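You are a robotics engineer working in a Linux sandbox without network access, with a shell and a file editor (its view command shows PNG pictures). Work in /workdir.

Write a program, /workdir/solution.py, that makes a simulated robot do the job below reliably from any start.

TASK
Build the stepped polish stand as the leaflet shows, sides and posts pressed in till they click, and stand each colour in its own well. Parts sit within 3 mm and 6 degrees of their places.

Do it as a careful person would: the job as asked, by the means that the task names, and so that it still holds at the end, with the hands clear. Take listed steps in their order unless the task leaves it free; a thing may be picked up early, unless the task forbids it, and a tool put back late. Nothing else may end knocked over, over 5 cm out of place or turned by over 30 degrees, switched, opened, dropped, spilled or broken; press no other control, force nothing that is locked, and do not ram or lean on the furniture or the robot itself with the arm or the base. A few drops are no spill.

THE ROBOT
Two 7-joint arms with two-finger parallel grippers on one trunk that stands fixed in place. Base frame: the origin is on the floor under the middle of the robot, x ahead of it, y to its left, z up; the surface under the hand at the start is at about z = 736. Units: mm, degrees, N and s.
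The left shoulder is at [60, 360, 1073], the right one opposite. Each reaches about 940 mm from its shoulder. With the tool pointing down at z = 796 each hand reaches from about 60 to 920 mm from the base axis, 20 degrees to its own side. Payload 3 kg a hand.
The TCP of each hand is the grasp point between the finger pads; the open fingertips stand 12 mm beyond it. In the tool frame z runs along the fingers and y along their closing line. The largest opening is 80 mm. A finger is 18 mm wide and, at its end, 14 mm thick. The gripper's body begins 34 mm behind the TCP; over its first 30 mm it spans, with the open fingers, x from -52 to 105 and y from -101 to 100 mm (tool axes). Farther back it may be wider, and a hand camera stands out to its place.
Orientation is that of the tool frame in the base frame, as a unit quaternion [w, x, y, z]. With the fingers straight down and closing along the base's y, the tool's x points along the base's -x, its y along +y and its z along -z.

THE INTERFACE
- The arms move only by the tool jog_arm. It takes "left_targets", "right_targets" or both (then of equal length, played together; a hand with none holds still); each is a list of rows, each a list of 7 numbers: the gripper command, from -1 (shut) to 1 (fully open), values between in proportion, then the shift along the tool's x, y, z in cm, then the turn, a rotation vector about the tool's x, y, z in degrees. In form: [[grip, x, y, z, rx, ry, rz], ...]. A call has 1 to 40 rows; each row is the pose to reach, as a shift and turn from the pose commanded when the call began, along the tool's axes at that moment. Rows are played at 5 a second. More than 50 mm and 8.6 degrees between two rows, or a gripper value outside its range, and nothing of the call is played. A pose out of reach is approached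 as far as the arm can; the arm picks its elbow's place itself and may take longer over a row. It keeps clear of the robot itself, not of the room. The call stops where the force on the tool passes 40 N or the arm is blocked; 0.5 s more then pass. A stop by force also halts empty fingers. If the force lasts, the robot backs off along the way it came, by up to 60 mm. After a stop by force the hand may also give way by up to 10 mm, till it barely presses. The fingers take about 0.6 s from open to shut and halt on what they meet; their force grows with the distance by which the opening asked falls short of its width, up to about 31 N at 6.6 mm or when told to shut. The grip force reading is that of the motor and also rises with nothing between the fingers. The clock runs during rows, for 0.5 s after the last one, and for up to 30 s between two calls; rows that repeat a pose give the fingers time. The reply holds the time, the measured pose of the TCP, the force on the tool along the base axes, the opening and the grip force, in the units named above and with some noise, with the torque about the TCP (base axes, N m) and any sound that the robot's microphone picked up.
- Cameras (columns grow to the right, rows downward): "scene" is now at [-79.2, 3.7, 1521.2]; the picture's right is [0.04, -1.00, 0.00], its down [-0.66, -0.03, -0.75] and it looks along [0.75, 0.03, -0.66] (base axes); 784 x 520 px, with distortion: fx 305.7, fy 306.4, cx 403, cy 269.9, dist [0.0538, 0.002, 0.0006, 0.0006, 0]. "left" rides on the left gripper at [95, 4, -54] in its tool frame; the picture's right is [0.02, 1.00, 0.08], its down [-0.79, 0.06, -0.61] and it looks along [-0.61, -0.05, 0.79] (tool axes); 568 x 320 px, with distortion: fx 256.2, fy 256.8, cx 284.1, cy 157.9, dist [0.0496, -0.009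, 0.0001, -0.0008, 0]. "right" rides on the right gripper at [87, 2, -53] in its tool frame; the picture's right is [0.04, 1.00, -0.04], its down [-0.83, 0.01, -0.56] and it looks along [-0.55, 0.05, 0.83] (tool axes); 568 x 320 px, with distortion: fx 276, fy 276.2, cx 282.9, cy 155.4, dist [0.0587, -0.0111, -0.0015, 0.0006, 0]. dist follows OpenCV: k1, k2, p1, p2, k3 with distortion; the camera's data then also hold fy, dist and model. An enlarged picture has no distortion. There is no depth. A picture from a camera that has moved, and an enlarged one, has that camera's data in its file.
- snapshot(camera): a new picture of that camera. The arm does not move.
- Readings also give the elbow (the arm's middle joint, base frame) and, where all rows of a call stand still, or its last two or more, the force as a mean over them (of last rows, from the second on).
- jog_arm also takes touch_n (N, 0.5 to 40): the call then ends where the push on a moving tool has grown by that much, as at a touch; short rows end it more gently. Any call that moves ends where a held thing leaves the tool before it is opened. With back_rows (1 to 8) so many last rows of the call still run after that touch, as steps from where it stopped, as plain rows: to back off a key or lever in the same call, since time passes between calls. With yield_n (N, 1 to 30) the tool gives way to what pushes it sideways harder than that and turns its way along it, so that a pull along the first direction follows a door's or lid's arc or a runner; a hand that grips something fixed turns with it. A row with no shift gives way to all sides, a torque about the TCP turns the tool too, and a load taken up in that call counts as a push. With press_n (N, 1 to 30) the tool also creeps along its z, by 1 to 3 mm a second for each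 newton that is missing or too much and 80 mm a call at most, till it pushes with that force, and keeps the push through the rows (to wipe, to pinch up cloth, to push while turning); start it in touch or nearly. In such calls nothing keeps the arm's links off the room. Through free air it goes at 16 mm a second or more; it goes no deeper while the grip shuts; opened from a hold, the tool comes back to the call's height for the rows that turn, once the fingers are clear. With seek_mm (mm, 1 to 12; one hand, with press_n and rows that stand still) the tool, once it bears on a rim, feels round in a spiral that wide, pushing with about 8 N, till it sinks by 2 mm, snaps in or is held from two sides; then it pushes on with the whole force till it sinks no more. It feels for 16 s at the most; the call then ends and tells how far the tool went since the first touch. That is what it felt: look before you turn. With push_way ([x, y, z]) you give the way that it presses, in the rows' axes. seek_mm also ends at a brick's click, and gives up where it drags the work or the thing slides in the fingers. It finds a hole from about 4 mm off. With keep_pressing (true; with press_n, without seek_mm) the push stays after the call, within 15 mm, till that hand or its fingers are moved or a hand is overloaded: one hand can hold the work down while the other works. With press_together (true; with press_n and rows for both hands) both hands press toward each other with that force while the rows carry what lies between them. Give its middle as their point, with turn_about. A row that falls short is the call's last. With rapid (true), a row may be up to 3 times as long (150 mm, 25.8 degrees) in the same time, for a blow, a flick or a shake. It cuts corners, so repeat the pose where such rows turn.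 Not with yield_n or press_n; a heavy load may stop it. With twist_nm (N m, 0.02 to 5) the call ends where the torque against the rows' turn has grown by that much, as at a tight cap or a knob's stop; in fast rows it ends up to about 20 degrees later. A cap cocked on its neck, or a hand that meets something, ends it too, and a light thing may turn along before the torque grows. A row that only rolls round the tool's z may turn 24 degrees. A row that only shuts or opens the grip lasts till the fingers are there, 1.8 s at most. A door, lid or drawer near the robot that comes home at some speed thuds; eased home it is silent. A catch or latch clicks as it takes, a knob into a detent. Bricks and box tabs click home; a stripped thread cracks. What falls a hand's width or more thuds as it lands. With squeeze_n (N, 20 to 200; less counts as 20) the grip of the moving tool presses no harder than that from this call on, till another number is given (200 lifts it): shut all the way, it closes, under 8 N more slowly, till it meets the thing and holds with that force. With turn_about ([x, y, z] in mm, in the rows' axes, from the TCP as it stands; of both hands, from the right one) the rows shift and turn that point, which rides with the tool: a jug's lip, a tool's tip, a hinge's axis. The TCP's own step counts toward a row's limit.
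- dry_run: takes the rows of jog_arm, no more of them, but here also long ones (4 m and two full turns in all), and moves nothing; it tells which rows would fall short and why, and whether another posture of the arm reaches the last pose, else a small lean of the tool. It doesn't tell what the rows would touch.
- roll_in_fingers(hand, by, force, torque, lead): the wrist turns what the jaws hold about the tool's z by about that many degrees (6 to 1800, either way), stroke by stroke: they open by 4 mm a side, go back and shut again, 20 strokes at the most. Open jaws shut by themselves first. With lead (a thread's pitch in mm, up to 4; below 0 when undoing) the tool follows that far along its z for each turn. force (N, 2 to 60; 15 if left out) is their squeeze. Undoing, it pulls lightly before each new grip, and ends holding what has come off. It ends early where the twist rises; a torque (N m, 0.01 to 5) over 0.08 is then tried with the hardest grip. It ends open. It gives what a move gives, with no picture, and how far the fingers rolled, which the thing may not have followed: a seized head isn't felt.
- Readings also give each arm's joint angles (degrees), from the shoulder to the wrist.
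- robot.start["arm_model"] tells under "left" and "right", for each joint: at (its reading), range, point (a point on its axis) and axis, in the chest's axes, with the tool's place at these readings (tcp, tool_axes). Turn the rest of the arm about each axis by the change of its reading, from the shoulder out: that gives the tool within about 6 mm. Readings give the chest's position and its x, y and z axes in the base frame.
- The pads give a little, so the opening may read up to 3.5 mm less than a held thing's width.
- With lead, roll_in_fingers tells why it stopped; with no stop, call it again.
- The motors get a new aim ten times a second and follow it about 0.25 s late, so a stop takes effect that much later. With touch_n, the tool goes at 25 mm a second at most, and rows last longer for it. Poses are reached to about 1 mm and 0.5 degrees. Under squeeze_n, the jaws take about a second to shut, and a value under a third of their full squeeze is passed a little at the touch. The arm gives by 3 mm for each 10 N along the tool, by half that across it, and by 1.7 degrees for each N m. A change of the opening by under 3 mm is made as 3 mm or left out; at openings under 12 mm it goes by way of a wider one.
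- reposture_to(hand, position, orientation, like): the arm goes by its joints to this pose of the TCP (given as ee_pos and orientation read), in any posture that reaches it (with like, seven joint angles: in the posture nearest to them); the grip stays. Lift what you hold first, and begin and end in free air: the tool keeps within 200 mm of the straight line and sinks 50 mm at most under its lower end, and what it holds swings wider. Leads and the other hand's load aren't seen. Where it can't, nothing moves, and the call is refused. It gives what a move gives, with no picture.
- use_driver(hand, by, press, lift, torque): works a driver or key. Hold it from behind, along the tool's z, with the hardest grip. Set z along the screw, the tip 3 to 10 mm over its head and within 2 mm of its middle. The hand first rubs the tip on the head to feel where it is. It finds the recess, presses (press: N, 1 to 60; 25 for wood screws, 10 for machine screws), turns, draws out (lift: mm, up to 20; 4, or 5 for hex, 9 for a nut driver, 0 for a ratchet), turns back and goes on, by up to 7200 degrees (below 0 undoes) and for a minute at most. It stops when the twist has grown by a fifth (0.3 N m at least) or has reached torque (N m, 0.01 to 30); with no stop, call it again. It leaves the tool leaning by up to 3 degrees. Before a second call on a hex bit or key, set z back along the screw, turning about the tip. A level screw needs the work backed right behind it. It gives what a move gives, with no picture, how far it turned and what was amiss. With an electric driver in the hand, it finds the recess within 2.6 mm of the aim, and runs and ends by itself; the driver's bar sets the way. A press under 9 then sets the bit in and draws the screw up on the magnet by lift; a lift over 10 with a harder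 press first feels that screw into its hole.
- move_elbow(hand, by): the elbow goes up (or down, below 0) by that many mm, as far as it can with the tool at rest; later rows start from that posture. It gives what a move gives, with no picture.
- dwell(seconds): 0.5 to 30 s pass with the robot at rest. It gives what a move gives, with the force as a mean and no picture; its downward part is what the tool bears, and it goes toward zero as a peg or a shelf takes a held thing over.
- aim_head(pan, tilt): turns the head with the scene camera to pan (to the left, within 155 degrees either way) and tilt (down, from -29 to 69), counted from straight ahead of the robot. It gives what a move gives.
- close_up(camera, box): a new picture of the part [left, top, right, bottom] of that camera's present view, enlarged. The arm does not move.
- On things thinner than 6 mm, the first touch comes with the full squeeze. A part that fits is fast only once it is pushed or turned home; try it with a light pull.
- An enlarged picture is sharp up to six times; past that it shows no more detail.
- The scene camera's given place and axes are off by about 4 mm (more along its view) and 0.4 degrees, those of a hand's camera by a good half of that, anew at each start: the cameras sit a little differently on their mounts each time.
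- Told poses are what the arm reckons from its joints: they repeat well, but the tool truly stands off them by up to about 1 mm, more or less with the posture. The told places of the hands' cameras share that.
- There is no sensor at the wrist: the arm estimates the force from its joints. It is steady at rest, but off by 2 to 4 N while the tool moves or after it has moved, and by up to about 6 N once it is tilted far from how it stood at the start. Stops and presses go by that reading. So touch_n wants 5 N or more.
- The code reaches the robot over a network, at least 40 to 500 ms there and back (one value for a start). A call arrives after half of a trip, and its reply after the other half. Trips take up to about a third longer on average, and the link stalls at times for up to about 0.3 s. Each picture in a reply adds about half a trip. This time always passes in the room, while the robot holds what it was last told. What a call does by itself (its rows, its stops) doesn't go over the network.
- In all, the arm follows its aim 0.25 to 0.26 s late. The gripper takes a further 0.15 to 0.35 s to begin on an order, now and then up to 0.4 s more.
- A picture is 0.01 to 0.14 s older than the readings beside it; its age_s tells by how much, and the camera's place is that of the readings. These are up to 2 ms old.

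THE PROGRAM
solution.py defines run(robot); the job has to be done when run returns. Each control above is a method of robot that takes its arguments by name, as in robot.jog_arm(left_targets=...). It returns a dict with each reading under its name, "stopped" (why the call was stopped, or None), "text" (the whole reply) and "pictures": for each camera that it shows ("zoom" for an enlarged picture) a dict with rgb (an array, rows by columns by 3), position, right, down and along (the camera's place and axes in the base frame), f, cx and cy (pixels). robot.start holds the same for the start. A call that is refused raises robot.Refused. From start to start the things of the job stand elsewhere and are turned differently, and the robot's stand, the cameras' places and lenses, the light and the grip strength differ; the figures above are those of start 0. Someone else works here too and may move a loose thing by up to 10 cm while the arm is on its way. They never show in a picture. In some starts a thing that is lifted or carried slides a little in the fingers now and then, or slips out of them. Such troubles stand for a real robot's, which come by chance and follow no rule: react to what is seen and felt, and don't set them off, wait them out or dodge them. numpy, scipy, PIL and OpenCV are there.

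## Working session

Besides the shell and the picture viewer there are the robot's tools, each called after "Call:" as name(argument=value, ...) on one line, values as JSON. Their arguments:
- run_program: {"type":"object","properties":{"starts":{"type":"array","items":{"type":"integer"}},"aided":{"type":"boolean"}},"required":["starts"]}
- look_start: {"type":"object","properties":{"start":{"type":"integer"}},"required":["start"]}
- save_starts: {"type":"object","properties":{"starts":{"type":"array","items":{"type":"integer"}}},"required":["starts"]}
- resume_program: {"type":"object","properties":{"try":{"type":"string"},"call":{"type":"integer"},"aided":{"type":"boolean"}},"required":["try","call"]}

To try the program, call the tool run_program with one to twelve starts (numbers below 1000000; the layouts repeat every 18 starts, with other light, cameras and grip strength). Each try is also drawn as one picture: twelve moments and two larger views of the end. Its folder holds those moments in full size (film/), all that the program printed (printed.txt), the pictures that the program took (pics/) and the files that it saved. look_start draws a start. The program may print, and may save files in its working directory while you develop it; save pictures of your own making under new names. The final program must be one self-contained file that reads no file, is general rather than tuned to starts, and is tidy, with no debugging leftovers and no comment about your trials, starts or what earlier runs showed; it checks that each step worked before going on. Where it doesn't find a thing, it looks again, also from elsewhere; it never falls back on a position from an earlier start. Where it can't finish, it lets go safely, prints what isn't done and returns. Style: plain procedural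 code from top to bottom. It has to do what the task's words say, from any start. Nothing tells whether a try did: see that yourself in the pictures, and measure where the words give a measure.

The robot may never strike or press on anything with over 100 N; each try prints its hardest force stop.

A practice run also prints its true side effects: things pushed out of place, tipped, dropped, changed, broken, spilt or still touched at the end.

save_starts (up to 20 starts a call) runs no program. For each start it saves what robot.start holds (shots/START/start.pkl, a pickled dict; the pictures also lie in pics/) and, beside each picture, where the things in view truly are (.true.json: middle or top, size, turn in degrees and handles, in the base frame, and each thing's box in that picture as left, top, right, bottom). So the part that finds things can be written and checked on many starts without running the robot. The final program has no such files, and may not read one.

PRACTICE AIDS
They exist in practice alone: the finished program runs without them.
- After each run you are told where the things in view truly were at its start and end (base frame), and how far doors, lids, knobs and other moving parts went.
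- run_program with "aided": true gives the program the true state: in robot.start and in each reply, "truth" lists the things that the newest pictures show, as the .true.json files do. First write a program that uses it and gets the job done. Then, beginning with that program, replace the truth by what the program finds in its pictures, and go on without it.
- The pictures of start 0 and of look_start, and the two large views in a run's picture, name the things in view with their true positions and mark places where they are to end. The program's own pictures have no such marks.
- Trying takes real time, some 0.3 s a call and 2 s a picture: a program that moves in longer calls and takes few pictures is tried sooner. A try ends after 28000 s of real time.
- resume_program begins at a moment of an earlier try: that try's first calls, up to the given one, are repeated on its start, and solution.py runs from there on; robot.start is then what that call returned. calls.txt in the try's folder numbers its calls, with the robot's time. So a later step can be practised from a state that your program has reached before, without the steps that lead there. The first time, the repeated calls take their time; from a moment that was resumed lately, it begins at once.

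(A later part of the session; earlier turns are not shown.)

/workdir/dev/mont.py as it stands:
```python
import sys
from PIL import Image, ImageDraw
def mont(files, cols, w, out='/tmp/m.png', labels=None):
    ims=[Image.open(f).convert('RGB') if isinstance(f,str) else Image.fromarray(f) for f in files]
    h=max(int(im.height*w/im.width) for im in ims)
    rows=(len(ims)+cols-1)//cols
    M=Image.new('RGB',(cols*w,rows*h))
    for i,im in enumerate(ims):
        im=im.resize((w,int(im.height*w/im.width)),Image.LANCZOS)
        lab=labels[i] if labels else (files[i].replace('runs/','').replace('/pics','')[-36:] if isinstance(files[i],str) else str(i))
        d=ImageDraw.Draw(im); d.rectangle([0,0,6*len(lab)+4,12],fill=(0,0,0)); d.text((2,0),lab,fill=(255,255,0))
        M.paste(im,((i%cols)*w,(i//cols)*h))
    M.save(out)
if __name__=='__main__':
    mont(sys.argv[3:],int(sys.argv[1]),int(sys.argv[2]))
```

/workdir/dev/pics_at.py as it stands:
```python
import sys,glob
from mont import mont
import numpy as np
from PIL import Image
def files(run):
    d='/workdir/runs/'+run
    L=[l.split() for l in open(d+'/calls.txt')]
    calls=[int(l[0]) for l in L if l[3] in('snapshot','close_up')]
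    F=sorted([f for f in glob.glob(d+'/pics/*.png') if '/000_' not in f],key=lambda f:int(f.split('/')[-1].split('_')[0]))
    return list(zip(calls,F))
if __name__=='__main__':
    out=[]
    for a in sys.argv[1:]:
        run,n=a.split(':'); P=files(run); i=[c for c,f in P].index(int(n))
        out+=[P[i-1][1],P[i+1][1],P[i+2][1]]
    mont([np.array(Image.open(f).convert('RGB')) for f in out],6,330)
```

View /workdir/runs/038_start530/film.png

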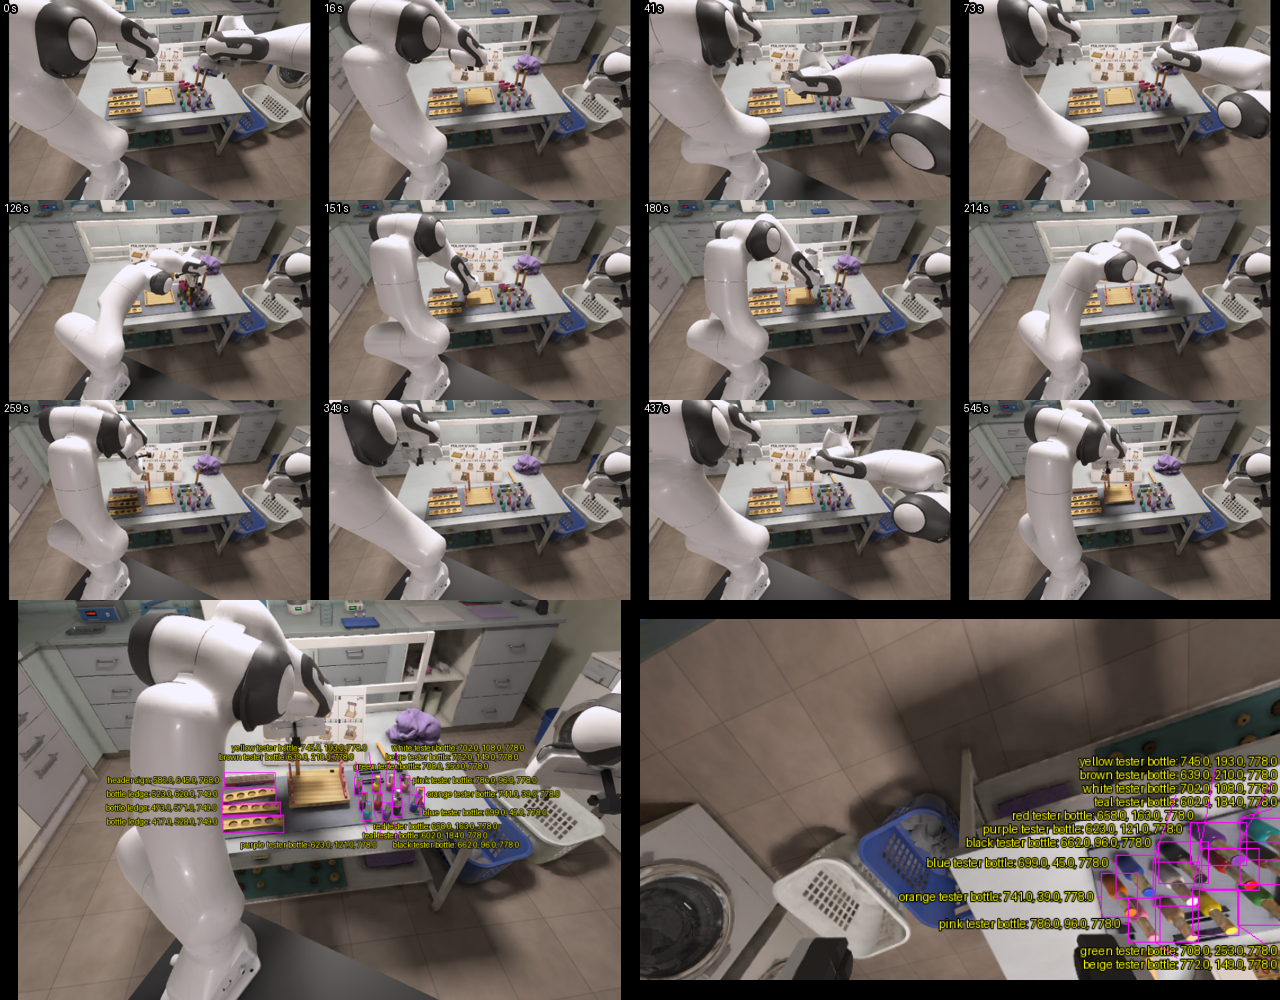

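```bash
cd /workdir/dev; python3 - <<'E'
L=[l.split() for l in open('/workdir/runs/038_start530/calls.txt')]
code={'jog_arm':'.','snapshot':'S','close_up':'c','dry_run':'d','reposture_to':'R','aim_head':'H'}
s=''.join(code.get(l[3],'?') for l in L)
for i in range(0,len(s),50): print(i+1,L[i][1],s[i:i+50])
E
tail -12 ../runs/038_start530/calls.txt
```

```text
1 2.6 ..Scc.S.S..S.S.ccc.S.S..S.S.cd.S........Sc........
51 151.1 .........Sd.S......Sc..................Sd.S.......
101 233.6 ..Sc..............Sd..S.........ccc.S.S..S.S.cccd.
151 356.5 S..ccc.S.S..S.S..S.S.S.S..S.S.S.S.ccc.S.S..S.S.d.S
201 536.0 .......
196 506.1 s snapshot
197 530.9 s jog_arm
198 531.1 s dry_run
199 534.6 s jog_arm
200 534.8 s snapshot
201 536.0 s jog_arm
202 539.0 s jog_arm
203 539.9 s jog_arm
204 540.8 s jog_arm
205 541.7 s jog_arm
206 543.0 s jog_arm
207 544.9 s jog_arm
```

```bash
cd /workdir/dev; cat src/e_plan.py
```

```text
# ---------------------------------------------------------------- planning a transfer

DEPTH = {'side': 12, 'post': 12, 'sign': 17.5, 'ledge': 12, 'bottle': 10}  # from rim to seat
GIVE = {'side': 2.5, 'post': 4, 'sign': 4}  # half the angle by which a part can turn in its holder
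LIFT = 26  # takes a part out of its holder
WITHDRAWN = shift(0, 0, -120)  # takes a hand clear of the other one


def grasp_choices(kind, tilt):
    """Where the fingers can close on a part, with the tool so much tilted about their line.

    Each is the TCP's place, the tool's yaw, the width held, the room that the open fingers
    need beside it, how poor a hold it is, and whether the part can be seated that way.
    """
    s, (sin, cos) = job.scale, (np.sin(np.radians(tilt)), np.cos(np.radians(tilt)))
    tips = 12 * cos + 9 * abs(sin)  # how far the fingers reach below the TCP
    if kind == 'side':
        return ([((0, 0, z * s), yaw, 9 * s, 8, cost, abs(tilt) <= 35)
                 for z, cost in ((41, 0), (47, 0.5), (52, 1)) for yaw in (0, 180)]
                + [((47 * s, y * np.sign(tilt * yaw), 79 * s), yaw, 47 * s, 6, 0.5 + y / 3, False)
                   for y in (0, 9)[:1 + (abs(tilt) >= 35)] for yaw in (90, -90)])
    if kind == 'post':
        return [((0, 0, z * s), yaw, 16 * s, 12, 0, abs(tilt) <= 40)
                for z in (158, 135) for yaw in (0, 90)]
    if kind == 'sign':
        spots = [(0, 36), (-99, 50), (99, 50)] + [(y, 46) for y in range(-90, 91, 30)]
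        return [((0, y * s, z * s), yaw, 5 * s, 20, abs(y) / 50 + (z > 36) / 2,
                 abs(tilt) <= 40 and abs(y) <= 90) for y, z in spots for yaw in (90, 270)]
    if kind == 'bottle':
        return [((0, 0, CAP_TOP * s - depth), 0, 17 * s, 6, cost + max(0, tilt) / 25, True)
                for depth, cost in ((13, 0), (6, 2.5))]
    across = [((0, y * s, tips + 1.5), 90, 44 * s, 8, abs(y) / 40, True)
              for y in (0, -30, 30, -60, 60, -102, 102)]
    web = 42 * s - 2 * np.sqrt((15.5 * s) ** 2 - 81)  # with a finger in each of two wells
    in_wells = (8 * sin, 0, WELL_FLOOR * s + tips + 0.7), 0, web, 9, 1 + abs(tilt) / 15, True
    return across + [in_wells] if abs(tilt) <= 20 else across


def grasps_of(kind):
    """All the grasps that leave room between the part and the hand's body."""
    own, found = points_of(kind, np.eye(4)), []
    for hand, tilt in itertools.product(HANDS, range(-60, 61, 10 if kind == 'bottle' else 5)):
        for point, yaw, width, margin, cost, seats in grasp_choices(kind, tilt):
            T = shift(point) @ turn(Z, yaw) @ turn(Y, 180 + tilt)
            foot = inverse(T @ job.mount[hand])[:3, 3]
            seats = seats and (kind != 'post' or abs(foot[1] / foot[2]) < 0.48)
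            if gap_to(hand_boxes(hand, width)[BODY], apply(inverse(T), own)) > 3:
                found.append(Record(hand=hand, T=T, width=width, opening=width + margin,
                                    cost=cost + (tilt / 45) ** 2, seats=seats, pinch=False))
    return found


def pinch_sites(kind, T):
    """Where the fingers may close on a part at any pose: a point, the closing line, the width."""
    if kind == 'side':
        return ([((47, 0, 74), X, 47), ((-64, 0, 13), Z, 26), ((-17, 0, 28), Z, 56)]
                + [((x, 0, z), Y, 9) for x, z in ((-58, 14), (0, 14), (58, 14), (58, 74))])
    if kind == 'post':
        return [((0, 0, z), across, 16) for z in range(15, 160, 20) for across in (X, Y)]
    if kind == 'sign':
        return [((0, y, z), across, width) for y in range(-90, 91, 30)
                for z, across, width in ((27, Z, 54), (10, X, 5), (44, X, 5))]
    if kind == 'ledge':
        return [((x, y, 7), across, width) for y in (-102, -84, -42, 0, 42, 84, 102)
                for x, across, width in ((0, X, 44), (-10, Z, 14), (10, Z, 14))]
    level = unit(np.cross(Z, T[2, :3]) + 0.01 * X)
    return [((0, 0, 12), level, 28.5), ((0, 0, 25), level, 28.5), ((0, 0, 38), Z, CAP_TOP)]


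def pinch_gives(kind, across):
    """Turns that the closing fingers may give a part, so that the hand can come at a slant."""
    rolls = (0, -16, 16) if kind in ('bottle', 'post') and not across[2] else [0]
    swivels = (0, -25, 25) if kind == 'bottle' and not across[2] else [0]
    return [(roll, swivel) for roll in rolls for swivel in swivels]


def pinches(kind, T, slanting=False):
    """Grasps from above for a part at that pose; the fingertips stay over its underside."""
    own, up, found = points_of(kind, np.eye(4)), T[2, :3], []
    sites = [(np.array(point) * job.scale, across, width * job.scale, roll, swivel)
             for point, across, width in pinch_sites(kind, T) if abs(across @ up) < 0.7
             for roll, swivel in pinch_gives(kind, across)[:None if slanting else 1]]
    for (point, across, width, roll, swivel), facing in itertools.product(sites, (1, -1)):
        if width > 40 and width * abs(across @ up) < 19:  # the pads are long enough to stay level
            across = unit(across - (across @ up) * up)
        give = shift(point) @ turn(up, swivel) @ turn(Z, roll) @ shift(-point)
        across = give[:3, :3] @ across
        opening = min(80, width + 6 + 0.45 * abs(swivel) + 0.25 * abs(roll) * (kind == 'post'))
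        down, upright_pose = unit((across @ up) * across - up), shift(point)
        upright_pose[:3, :3] = np.c_[facing * np.cross(across, down), facing * across, down]
        underside = (own[abs((own - point) @ upright_pose[:3, 0]) < 10] @ up).min()
        for tilt in range(-50, 51, 10):
            pose = upright_pose @ turn(Y, tilt)
            tips = apply(pose, grid((-9, 9), (-opening / 2 - 14, opening / 2 + 14), [12]))
            lift = max(0, underside + 0.7 - (tips @ up).min()) / -(down @ up)
            pose = shift(2.5 * up - lift * down) @ pose  # the last of the way is gone by touch
            hold = ((tips - point) @ down).max() - lift  # how far the tips pass the closing line
            cost = ((tilt / 40) ** 2 + np.linalg.norm(point - own.mean(0)) / 70 + 2 * np.exp(-hold)
                    + abs(roll) / 10 + abs(swivel) / 10 + 2 * (width > 60))
            found += [Record(hand=hand, T=inverse(give) @ pose, give=give, width=width,
                             opening=opening, cost=cost, seats=False, pinch=True)
                      for hand in HANDS if hold > -1
                      and gap_to(hand_boxes(hand, opening), apply(inverse(pose), own)) > 1]
    return found


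def view_barred(grasp, T, cloud):
    """Whether something stands between the hand's camera and the part it holds at that pose."""
    eye = (T @ grasp.T @ job.mount[grasp.hand])[:3, 3] + 20 * Z
    sight = T[:3, 3] + 40 * Z - eye
    shares = np.clip((cloud - eye) @ sight / (sight @ sight), 0, 0.75)
    return (((cloud - eye - shares[:, None] * sight) ** 2).sum(1) < 100).any()


def spins_of(kind, grasp, taking, stands):
    """Turns that leave a part as it is or that the closing fingers give it, with their costs."""
    if grasp.pinch and (taking or not stands):
        return [(grasp.give if taking else np.eye(4), 0)]
    axis = Z if kind == 'post' else np.cross(grasp.T[:3, 1], Z)
    pivot = shift(grasp.T[:3, 3] * (grasp.width > 20))  # along its rails the foot slides freely
    gives = range(-2, 3) if taking and kind in GIVE else [0]
    return [(turn(Z, 360 * k / SYMMETRY[kind]) @ pivot @ turn(axis, give * GIVE.get(kind, 0))
             @ inverse(pivot), 1.2 * abs(give)) for k in range(SYMMETRY[kind]) for give in gives]


def failures_near(tool):
    """How often a grasp at or near that pose has failed since a place was last filled."""
    return sum(np.exp(-abs((tool - tried) / (2, 2, 2, 40)).max()) for tried in job.tried)


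def holds_at(kind, T, cloud, grasps, taking=False):
    """For each of the grasps, the two easiest ways to hold a part at that pose."""
    table, ground = {}, points_of(kind, T)[:, 2].min() - job.floor - 0.5
    for grasp in grasps:
        ways, fingers = [], hand_boxes(grasp.hand, grasp.opening)[FINGERS]
        for spin, cost in spins_of(kind, grasp, taking, T[2, 2] > 0.99):
            tool = T @ spin @ grasp.T
            cost += strain(grasp.hand, tool) if headroom(fingers, tool) > ground else np.inf
            room = cost < np.inf and clearance(grasp.hand, tool, grasp.opening, cloud)
            if room > 1 and not (taking and failures_near(tool) > 2):
                cost += grasp.cost / 2 + 5 / room + 2 * view_barred(grasp, T @ spin, cloud)
                cost += 6 * taking * failures_near(tool)
                opening = grasp.opening + np.clip(room - 3, 0, 3)
                ways.append(Record(cost=cost, spin=spin, opening=opening))
        if ways:
            table[grasp] = sorted(ways, key=lambda way: way.cost)[:2]
    return table


def ways_to_take(part, cloud, anyhow=False):
    if job.held:
        return {job.held: [Record(cost=0)]}
    grasps = job.grasps[part.kind] + (pinches(part.kind, part.T, True) if anyhow else [])
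    return holds_at(part.kind, part.T, cloud, grasps, True)


def ways_to_seat(slot, cloud, grasps):
    return holds_at(slot.kind, seat_of(slot), cloud, [grasp for grasp in grasps if grasp.seats])


def easiest(table, count=10):
    return sorted(table, key=lambda grasp: table[grasp][0].cost)[:count]


def transfers(part, takes, target, puts, slot=None, heir=None, extra=0.0):
    """The transfers of a part whose grasp suits both ends; they may fill a slot or another hand."""
    return [Record(part=part, grasp=grasp, take=take, put=put, slot=slot, heir=heir, target=target,
                   cost=take.cost + put.cost + extra)
            for grasp in takes if grasp in puts for take in takes[grasp] for put in puts[grasp]]


def direct(part, slot, cloud):
    takes = ways_to_take(part, cloud)
    return transfers(part, takes, seat_of(slot), ways_to_seat(slot, cloud, takes), slot)


def resting_places(kind, cloud, rest=None):
    """Free, level places near the robot: on the base, or on the mat in front of the holders.

    The part stands upright there, unless another rest is given.
    """
    rest, span = (np.eye(4), 360 // SYMMETRY[kind]) if rest is None else (rest, 360)
    places = []
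    for y, x, yaw in itertools.product((0, -45, 45, -90, 90, -160, 160, -240, 240),
                                       (-150, -130, -62, -20), range(0, span, 30)):
        T = shift(x * job.scale, y * job.scale, 0) @ turn(Z, yaw) @ rest
        xs, ys, _ = points_of(kind, T).T / job.scale
        if max(-xs.min(), abs(ys).max()) < 88 and xs.max() < 60:
            T = job.base.T @ shift(BASE_TOP * job.scale * Z) @ T
        elif -164 < xs.min() and xs.max() < 20:
            T = job.mat @ T
        else:
            continue
        beside = cloud[cloud[:, 2] > points_of(kind, T)[:, 2].min() + 2]
        if gap_to(boxes_of(kind), apply(inverse(T), beside)) > 7:
            places.append(T)
    return places


def detours(part, slot, later):
    """Transfers of a part to a place from which it can be seated among the later obstacles."""
    cloud, found = obstacles(part), []
    takes, seats = ways_to_take(part, cloud), ways_to_seat(slot, later, job.grasps[part.kind])
    for count in (10, 100) if takes and seats else ():
        for T in resting_places(part.kind, later):
            puts = holds_at(part.kind, T, cloud, easiest(takes, count))
            retakes = puts and holds_at(part.kind, T, later, easiest(seats, count))
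            if retakes:
                onward = min(plan.cost for plan in transfers(part, retakes, None, seats))
                found += transfers(part, takes, T, puts, extra=onward)
        if len(found) > 20:
            break
    return found


def set_downs(part):
    """Transfers of a part to any place beside the base where it can stand."""
    cloud = obstacles(part)
    takes = ways_to_take(part, cloud)
    return [plan for T in resting_places(part.kind, cloud) if not on_base(part.kind, T)
            for plan in transfers(part, takes, T, holds_at(part.kind, T, cloud, easiest(takes)))]


def lay_downs(part):
    """Transfers of a fallen part to a place where it lies flat, with more room round it."""
    kind, cloud, own = part.kind, obstacles(part), points_of(part.kind, np.eye(4))
    up = unit((part.T[2, :3] + 1e-6) * (np.ptp(own, axis=0) < 1.2 * np.ptp(own, axis=0).min()))
    rest = turn(unit(up + Z + 1e-6 * X), 180) @ shift(-own.mean(0))
    rest = shift(-apply(rest, own)[:, 2].min() * Z) @ rest
    places = [(min(130, gap_to(boxes_of(kind), apply(inverse(T), cloud))), T)
              for T in [part.T] + resting_places(kind, cloud, rest)]
    least, takes = 0 if job.held else places[0][0] + 15, ways_to_take(part, cloud, True)
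    return [plan for room, T in sorted(places[1:], key=lambda place: -place[0])[:30] if room > least
            for plan in transfers(part, takes, T, holds_at(kind, T, cloud, easiest(takes)),
                                  extra=-room / 20)]


def clearings(part):
    """Transfers that take away one of the neighbours that bar the way to a part."""
    neighbours = [other for other in loose() if other is not part and upright(other)]
    takes, groups = ways_to_take(part, obstacles(part, *neighbours), True), []
    for grasp in easiest(takes, 40):
        hand = grasp.hand, part.T @ takes[grasp][0].spin @ grasp.T, grasp.opening
        wanted = min(5, clearance(*hand, obstacles(*job.parts)))
        groups.append([other for other in neighbours
                       if clearance(*hand, points_of(other.kind, other.T)) < wanted])
    boxes, fewest = boxes_of(part.kind), min(filter(None, groups), key=len, default=[])
    return [plan for other in fewest for plan in set_downs(other)
            if gap_to(boxes, points_of(other.kind, inverse(part.T) @ plan.target)) > 110]


def room_between(giver, taker, spin):
    """The least room between two hands at one part, while the one comes and the other goes."""
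    T = inverse(spin @ taker.T) @ giver.T
    boxes, room = hand_boxes(taker.hand, taker.opening + 4), AMPLE
    for way in (0, 25, -25, 50, -50, 80, -80):
        if room > 5:
            moved = shift(0, 0, way) @ T if way > 0 else T @ shift(0, 0, way)
            room = min(room, gap_to(boxes, apply(moved, giver.points)))
    return room


def meetings(tools):
    """Poses in mid-air for a part that both tools hold, each from above and from its own side."""
    left, right = (apply(tools[hand], -207 * Z) for hand in HANDS)
    middle, leftward = (tools['left'] + tools['right'])[:3, 3] / 2, unit(left - right)
    ahead, frame = np.cross(leftward, left - middle), shift(middle)
    if np.linalg.norm(left - right) < 270 or np.linalg.norm(ahead) < 60:
        return []
    frame[:3, :3] = np.c_[unit(ahead), leftward, np.cross(unit(ahead), leftward)]
    return [shift(on_mat(-140, 0, z)) @ turn(Z, job.pan + yaw) @ turn(Y, -lean) @ inverse(frame)
            for z in (170, 230) for yaw in (0, -30, 30) for lean in (0, 20)]


def grasp_pairs(kind, givers, takers):
    """Grasps of the two hands that can hold a part together, with their costs, the best first."""
    pairs, yaws = [], range(0, 360, max(90, 360 // SYMMETRY[kind]))
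    for giver in easiest(givers, 30):
        boxes = hand_boxes(giver.hand, giver.opening + 4)
        giver.points = np.vstack([skin(*box, 15) for box in boxes])
        others = [taker for taker in easiest(takers, None) if taker.hand != giver.hand]
        for taker, yaw in itertools.product(others[:120], yaws):
            room = room_between(giver, taker, turn(Z, yaw))
            if room > 5:
                heir = Record(**dict(vars(taker), T=turn(Z, yaw) @ taker.T))
                pairs.append((takers[taker][0].cost + 12 / room, giver, heir))
    return sorted(pairs, key=lambda pair: pair[0] + givers[pair[1]][0].cost)


def hand_overs(part, slots):
    """Transfers of a part, however it lies, into a good hold of the other hand."""
    kind, cloud, found = part.kind, obstacles(part), []
    takes = ways_to_take(part, cloud, True)
    grasps = job.grasps[kind] + pinches(kind, np.eye(4))
    takers = {g: [Record(cost=5 + g.cost)] for g in grasps if -0.3 < g.T[2, 0] < 0.7}
    for slot in slots:
        takers.update(ways_to_seat(slot, cloud, job.grasps[kind]))
    for cost, giver, heir in grasp_pairs(kind, takes, takers):
        for T in meetings({g.hand: g.T for g in (giver, heir)}):
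            effort = sum(strain(g.hand, T @ g.T) for g in (giver, heir))
            rooms = (clearance(g.hand, T @ g.T, g.opening, cloud, (kind, inverse(g.T)))
                     for g in (giver, heir))
            if effort < 7 and all(room > 20 for room in rooms):
                put = Record(cost=cost + effort, spin=np.eye(4), opening=giver.opening + 4)
                found += transfers(part, takes, T, {giver: [put]}, heir=heir)
        if len(found) >= 300:
            break
    return found


def standoff(hand, T, opening, cloud, own):
    """The shift that takes the open hand from a grasp straight out into the clear; or None."""
    both, back, best = np.vstack([cloud, own]), -T[:3, 2], (0.5, None)
    for way in (back, unit(back + Z), Z, unit(back * (1, 1, 0.4))):
        way = unit(way - (way @ T[:3, 1]) * T[:3, 1])
        for distance in (40, 55, 75):
            out = shift(distance * way) @ T
            if spare_reach(hand, out) > 3 and clearance(hand, out, opening, own) > 12:
                rooms = [clearance(hand, P, opening, both) for P in between(T, out, 5, 5)]
                merit = min(rooms) * (1 + min(rooms[-1], 12) / 12)
                if merit > 1.15 * best[0]:
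                    best = merit, shift(distance * way)
                break
    return best[1]


def hover_over(kind, target, tool):
    """Where the tool holds a part, over its place and a little aside, while both are looked at."""
    inward = tool[:3, 1] * np.sign(tool[:3, 1] @ (job.base.T - target)[:3, 3])
    aside = {'side': 22 * inward, 'post': 22 * inward, 'sign': -12 * target[:3, 0],
             'ledge': -5 * target[:3, 0], 'bottle': 0}[kind]
    return shift((DEPTH[kind] + SAG + 2) * Z + aside) @ tool


def workable(plan):
    """Complete a transfer with its ways in and out; False if the hand can't go all the way."""
    part, grasp, hand = plan.part, plan.grasp, plan.grasp.hand
    cloud, last = obstacles(part), plan.target @ plan.put.spin @ grasp.T
    hover = hover_over(part.kind, plan.target, last)
    first = lifted = job.aim[hand]
    if gap_to(boxes_of(part.kind), apply(inverse(plan.target), obstacles(part, *stand()))) < 0:
        return False
    if not job.held:
        first = part.T @ plan.take.spin @ grasp.T
        lifted = shift(LIFT * Z) @ first
    if any(spare_reach(hand, T) < 2 or clearance(hand, T, grasp.width, cloud) < 0.5
           for T in between(first, lifted, 9, 5) + between(last, hover, 8, 5)):
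        return False
    plan.way_out = standoff(hand, last, plan.put.opening, cloud, points_of(part.kind, plan.target))
    come = [[]]
    if not job.held:
        plan.way_in = standoff(hand, first, plan.take.opening, cloud, points_of(part.kind, part.T))
        come = plan.way_in is not None and route(hand, job.aim[hand], plan.way_in @ first,
                                                 plan.take.opening, obstacles())
    if plan.way_out is None or not come:
        return False
    carry = route(hand, lifted, hover, grasp.width, cloud, (part.kind, inverse(grasp.T)))
    if not carry:
        return False
    park(OTHER[hand])
    if plan.heir:
        other, met = OTHER[hand], plan.target @ plan.heir.T
        if not in_reach(other, swing(other, job.aim[other], met @ WITHDRAWN) + [met]):
            return False
    legs = come + [[first, lifted]] + carry + [[last, plan.way_out @ last]]
    return in_reach(hand, sum(legs, []))


def choose(plans):
    plans = sorted(plans, key=lambda plan: plan.cost)
    return next((plan for plan in plans[:20] + plans[20:260:6] if workable(plan)), None)


def on_base(kind, T):
    footprint = points_of(kind, inverse(job.base.T) @ T)[:, :2]
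    return (abs(footprint) < boxes_of('base')[0, 1, :2]).all(1).any()


def rescues(part, slots):
    """Lists of transfers that bring a part within the fingers' usual reach again."""
    yield hand_overs(part, slots)
    if not upright(part):
        yield lay_downs(part)
    if not job.held:
        yield clearings(part)


def options(slots):
    """Lists of transfers that help to fill one of the places, the most direct first."""
    wanted = {slot: parts_for(slot) for slot in slots}
    urgent = [part for part in loose() if on_base(part.kind, part.T)
              or part.kind == slots[0].kind == 'bottle' and part.colour is None]
    for part in [job.held.part] if job.held else urgent:
        own = [slot for slot in slots if part in wanted[slot]]
        for search, slot in itertools.product((direct, detours), own):
            yield search(part, slot, obstacles(part))
        yield set_downs(part)
        yield from rescues(part, own)
    if job.held:
        return
    sides, posts, (sign,) = job.steps[:3]
    for part in parts_for(sign) if len(stand()) == 1 else ():
        frame = [points_of(slot.kind, seat_of(slot)) for slot in sides + posts]
        later = np.vstack([obstacles(part)] + frame)  # once they stand, they may bar the way to it
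        if not any(plan.cost < 6 for plan in direct(part, sign, later)):
            yield detours(part, sign, later)
    for search, slot in itertools.product((direct, detours), slots):
        yield [plan for part in wanted[slot] for plan in search(part, slot, obstacles(part))]
    for part in loose():
        own = [slot for slot in slots if part in wanted[slot]]
        if own:
            yield from rescues(part, own)


def next_transfer():
    """What to move next for the leaflet's present step; the ledges go in from the bottom up."""
    slots = empty(next(filter(empty, job.steps)))
    for plans in options(slots[:1] if slots[0].kind == 'ledge' else slots):
        plan = choose(plans)
        if plan:
            return plan
    job.tried = []
    raise Setback('no way was found to fetch the ' + slots[0].name)
```

```bash
cd /workdir/dev; python3 - <<'E'
from pics_at import *
P=[p for p in files('038_start530') if p[0]>=119]
print([(i,c) for i,(c,f) in enumerate(P)])
mont([np.array(Image.open(f).convert('RGB')) for c,f in P],6,330)
E
```

```text
[(0, 119), (1, 123), (2, 133), (3, 134), (4, 135), (5, 137), (6, 139), (7, 142), (8, 144), (9, 146), (10, 147), (11, 148), (12, 151), (13, 154), (14, 155), (15, 156), (16, 158), (17, 160), (18, 163), (19, 165), (20, 168), (21, 170), (22, 172), (23, 174), (24, 177), (25, 179), (26, 181), (27, 183), (28, 185), (29, 186), (30, 187), (31, 189), (32, 191), (33, 194), (34, 196), (35, 200)]
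```

View /tmp/m.png

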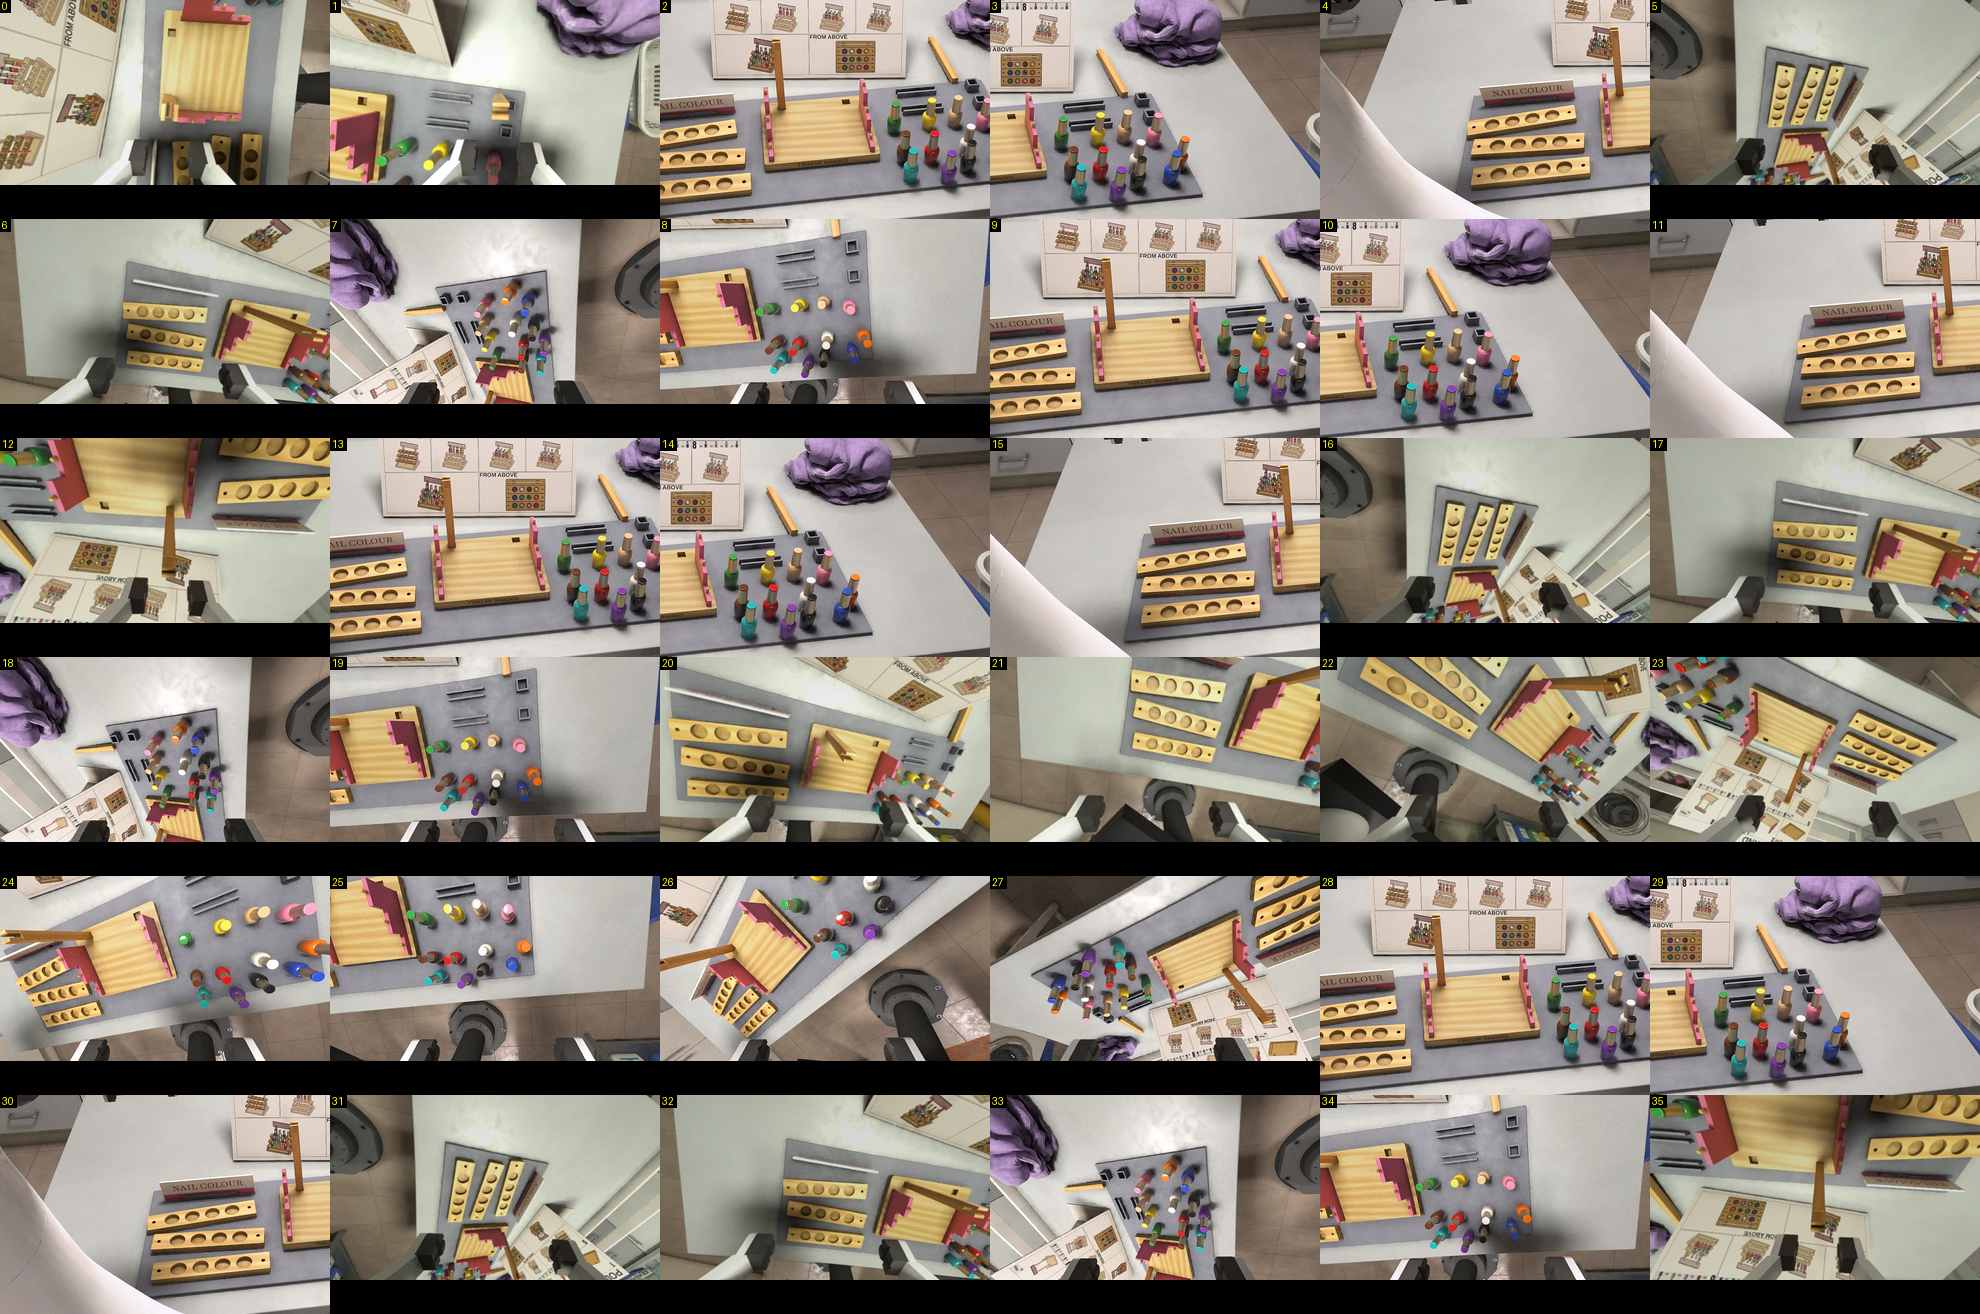

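```bash
cd /workdir/dev; cat src/d_survey.py
```

```text
# ---------------------------------------------------------------- the stand and its places

KIT = {'ledge': 3, 'sign': 1, 'bottle': 12, 'side': 2, 'post': 2}
CLICKS = ('side', 'post')


def leaflet_steps():
    """The places to fill, as one list for each step of the leaflet."""
    def slot(name, kind, *offset, on=None):
        return Record(name=name, kind=kind, offset=np.array(offset, float), on=on, part=None,
                      colour=None)

    ends, tiers = (('left', 1), ('right', -1)), ('bottom', 'middle', 'top')
    sides = [slot(end + ' side', 'side', GROOVE_X, s * GROOVE_Y, SEAT_FLOOR) for end, s in ends]
    posts = [slot(end + ' post', 'post', SOCKET_X, s * SOCKET_Y, SEAT_FLOOR) for end, s in ends]
    sign = [slot('sign', 'sign', SOCKET_X, 0, SEAT_FLOOR + FORK_FLOOR)]
    ledges = [slot(tier + ' ledge', 'ledge', GROOVE_X + x, 0, SEAT_FLOOR + z)
              for tier, (x, z) in zip(tiers, STEPS)]
    rows = [[slot('bottle %d of the %s' % (k + 1, ledge.name), 'bottle', 0, y, WELL_FLOOR, on=ledge)
             for k, y in enumerate(WELLS_Y)] for ledge in ledges[::-1]]
    return [sides, posts, sign, ledges] + rows


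def seat_of(slot):
    return (slot.on.part if slot.on else job.base).T @ shift(slot.offset * job.scale)


def stand():
    return [job.base] + [part for part in job.parts if part.placed]


def loose(kinds=KIT):
    return [part for part in job.parts if part.kind in kinds and not part.placed]


def missing(kind):
    return KIT[kind] - sum(part.kind == kind for part in job.parts)


def empty(slots):
    return [slot for slot in slots if slot.part is None]


def upright(part):
    return part.T[2, 2] > 0.99


def on_mat(x, y, z=0.0):
    return apply(job.mat, np.array([x, y, z]))


# ---------------------------------------------------------------- getting to know the work

# The rounds of a search: whether fallen parts are looked for, and the further looks that each
# hand takes for it, as a place on its half of the mat and the hand's roll.
SEARCHES = ((False, ((0, 270, 30), (40, 250, 125))),
            (True, ((40, 40, 100), (-130, 270, 125), (-130, 60, 70), (0, 120, -80))),
            (True, ()))


def look_at(hand, point, roll, height):
    park(OTHER[hand])
    travel(hand, viewpoint(hand, point, -roll * OWN_SIDE[hand], height), 80)
    return snapshot(hand)


def get_bearings():
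    """Find the base and the leaflet, and calibrate the three cameras on the base."""
    park_both()
    job.parts, job.wide = [], snapshot('scene')
    job.base, view = find_base(job.wide)
    if job.base is None:
        pan, tilt = job.robot.start['head pan, tilt'] + job.random.uniform((-20, -10), (20, 10))
        job.reply = job.robot.aim_head(pan=float(pan), tilt=float(tilt))
        raise Setback('the base was not found')
    job.parts, job.mat = [job.base], job.base.T
    look_at_leaflet()
    views = [look_at(hand, on_mat(0, 0), roll, 240) for hand in HANDS for roll in (115, -75)]
    if calibrate(job.base, [view] + views) < 0.7:
        raise Setback('the pictures of the base do not agree')
    job.mat = job.base.T
    job.grasps = {kind: grasps_of(kind) for kind in KIT}


def colour_of(part, points, views):
    """The colour that the head's camera sees at points of a part; None if they are hidden."""
    for view in views:
        pixels = project(view, points)
        seen = in_picture(view, pixels) & ~hidden(points, view, part)
        if view.camera == 'scene' and seen.mean() > 0.6:
            return np.median(view.image[cells(view, pixels[seen])], 0)
    return None


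def disc(radius):
    return np.vstack([ring(0, 0, share * radius, 10)[:, :3] for share in (0.3, 0.65, 1)])


def look_at_leaflet():
    """Find the leaflet, and note the colour that its view from above shows in each well."""
    park_both()
    view = close_up(job.wide, np.array([on_mat(130, -370), on_mat(130, 370), on_mat(420, 0, 280)]))
    job.parts = [part for part in job.parts if part.kind != 'leaflet']
    leaflet = find_leaflet(view)
    if leaflet is None:
        raise Setback('the leaflet was not found')
    job.parts.append(leaflet)
    for slot in job.slots:
        if slot.on and slot.colour is None and len(job.parts) > 2:
            x, y, _ = (slot.on.offset + slot.offset + disc(5)).T
            slot.colour = colour_of(leaflet, apply(leaflet.T, on_chart(x, y)), [view])


def look_from_head():
    """Close pictures of the mat's middle, right and left, with the hands out of the way."""
    park_both()
    return [close_up(job.wide, apply(job.mat, grid((-185, 100), (y - 170, y + 170), (0, 225))))
            for y in (0, -270, 270)]


def follow_stand(views):
    """Bring the stand's pose up to date, also if it has been moved."""
    known = job.base.T
    score = refit(stand(), views)
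    if score < 0.55:
        near = [shifted(known @ turn(Z, yaw), (120, 120, 0), 5) for yaw in range(-30, 31, 3)]
        carry_along(stand(), best_poses('base', np.concatenate(near), views[0], 5, 1)[0])
        score = refit(stand(), views)
    note('stand from head', score, step_between(known, job.base.T))
    if score < 0.45:
        carry_along(stand(), known)
        raise Setback('the stand was not found')


def is_seated(slot, view):
    """Fit a placed part to the picture, and tell whether that shows it in its seat."""
    part, seat = slot.part, seat_of(slot)
    if part.kind == 'sign':  # it can lie anywhere along its forks
        along = np.array([seat @ shift(0, y, 0) for y in range(-30, 31)])
        seat = best_poses('sign', along, view, 1.2, 1)[0]
    part.T = seat
    fit([part], [view], seat, (1, 1, 0.5, 0.5, 0.5, 0.5))
    score = support([part], [view])  #D
    distance, angle = apart(seat, part.T)
    if view.camera != 'scene' or distance > 1.2 or score < 0.5 or part.kind == 'sign': note('after', score, step_between(seat_of(slot), part.T), view.camera, slot.name)  #D
    return distance < 2.5 and angle < 5 and not refuted([part], [view], 0.65)


def check_stand(view):
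    """Whether every placed part is seen in its seat, by the head or else by a hand.

    If not, the last one that was placed of them counts as loose again; it may hide the others.
    """
    bearers = [slot.on for slot in job.slots if slot.part]
    doubted = [slot for slot in job.slots if slot.part and slot.kind not in CLICKS
               and slot not in bearers and not is_seated(slot, view)]
    if doubted:
        hand = min(HANDS, key=lambda hand: np.linalg.norm(job.base.T[:3, 3] - SHOULDER[hand]))
        view = look_at(hand, job.base.T[:3, 3] + 70 * Z, -45, 210)
        look_at_stand(view)
        doubted = [slot for slot in doubted if not is_seated(slot, view)]
    if doubted:
        slot = max(doubted, key=lambda slot: slot.filled_at)
        note('UNSEATED', slot.name, len(doubted))
        slot.part.placed, slot.part = False, None
    return not doubted


def search(views):
    """Forget the loose parts that have left their places, and look for all that is missing."""
    held = job.held and job.held.part
    job.parts = [part for part in job.parts
                 if part not in loose() or part is held or not is_gone(part, views)]
    for fallen, lookouts in SEARCHES:
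        if not any(map(missing, KIT)):
            break
        views = views + [look_at(hand, on_mat(x, y * OWN_SIDE[hand]), roll, 260) for hand in HANDS
                         if not held or hand != job.held.hand for x, y, roll in lookouts]
        for kind in filter(missing, KIT):
            find(kind, views, fallen)
        note('missing', {kind: missing(kind) for kind in KIT if missing(kind)})


def survey():
    """Bring all that is known of the table up to date."""
    views = look_from_head()
    follow_stand(views)
    search(views)
    while not (job.held or any(map(missing, KIT)) or check_stand(views[0])):
        search(views)
    for bottle in loose(['bottle']):
        if bottle.colour is None and upright(bottle):
            top = apply(bottle.T, (disc(6) + CAP_TOP * Z) * job.scale)
            bottle.colour = colour_of(bottle, top, views)
    job.floor, job.disturbed = job.mat[2, 3] - 9, False


def shades(things):
    """Tinge and lightness of the things' colours, each against that of all; nan if not seen."""
    logs = np.log([[np.nan] * 3 if thing.colour is None else thing.colour + 12 for thing in things])
    logs -= np.nanmean(logs, 0)
    light = logs.mean(1, keepdims=True)
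    return np.c_[(logs - light) / np.nanstd(logs - light), light / np.nanstd(light)]


def parts_for(slot):
    """The loose parts that belong in a place."""
    if slot.kind != 'bottle':
        return loose([slot.kind])
    wells = [well for well in job.slots if well.kind == 'bottle']
    bottles = [part for part in job.parts if part.kind == 'bottle']
    unlike = np.nan_to_num(((shades(wells)[:, None] - shades(bottles)) ** 2).sum(-1))
    unlike -= 1000 * np.array([[well.part is bottle for bottle in bottles] for well in wells])
    return [bottles[b] for w, b in zip(*linear_sum_assignment(unlike))
            if wells[w] is slot and bottles[b].colour is not None]


def begin(robot):
    vars(job).clear()
    job.robot, job.reply, job.pan = robot, robot.start, robot.start['head pan, tilt'][0]
    job.correction = {camera: np.eye(4) for camera in CAMERAS}
    job.offset = {camera: np.zeros(3) for camera in CAMERAS}
    job.aim = {hand: tool_pose(hand) for hand in HANDS}
    job.opening = {hand: 80.0 for hand in HANDS}
    job.mount = {hand: inverse(tool_pose(hand)) @ camera_pose(robot.start['pictures'][hand])
                 for hand in HANDS}
    job.parts, job.tried, job.attempts, job.scale, job.clicked = [], [], [], 1.0, False
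    job.held = job.way_back = job.base = job.grasps = None
    job.random, job.steps = np.random.default_rng(0), leaflet_steps()
    job.slots = sum(job.steps, [])
    job.floor = 940  # nothing on the table is taller; the table itself once the parts are known
```

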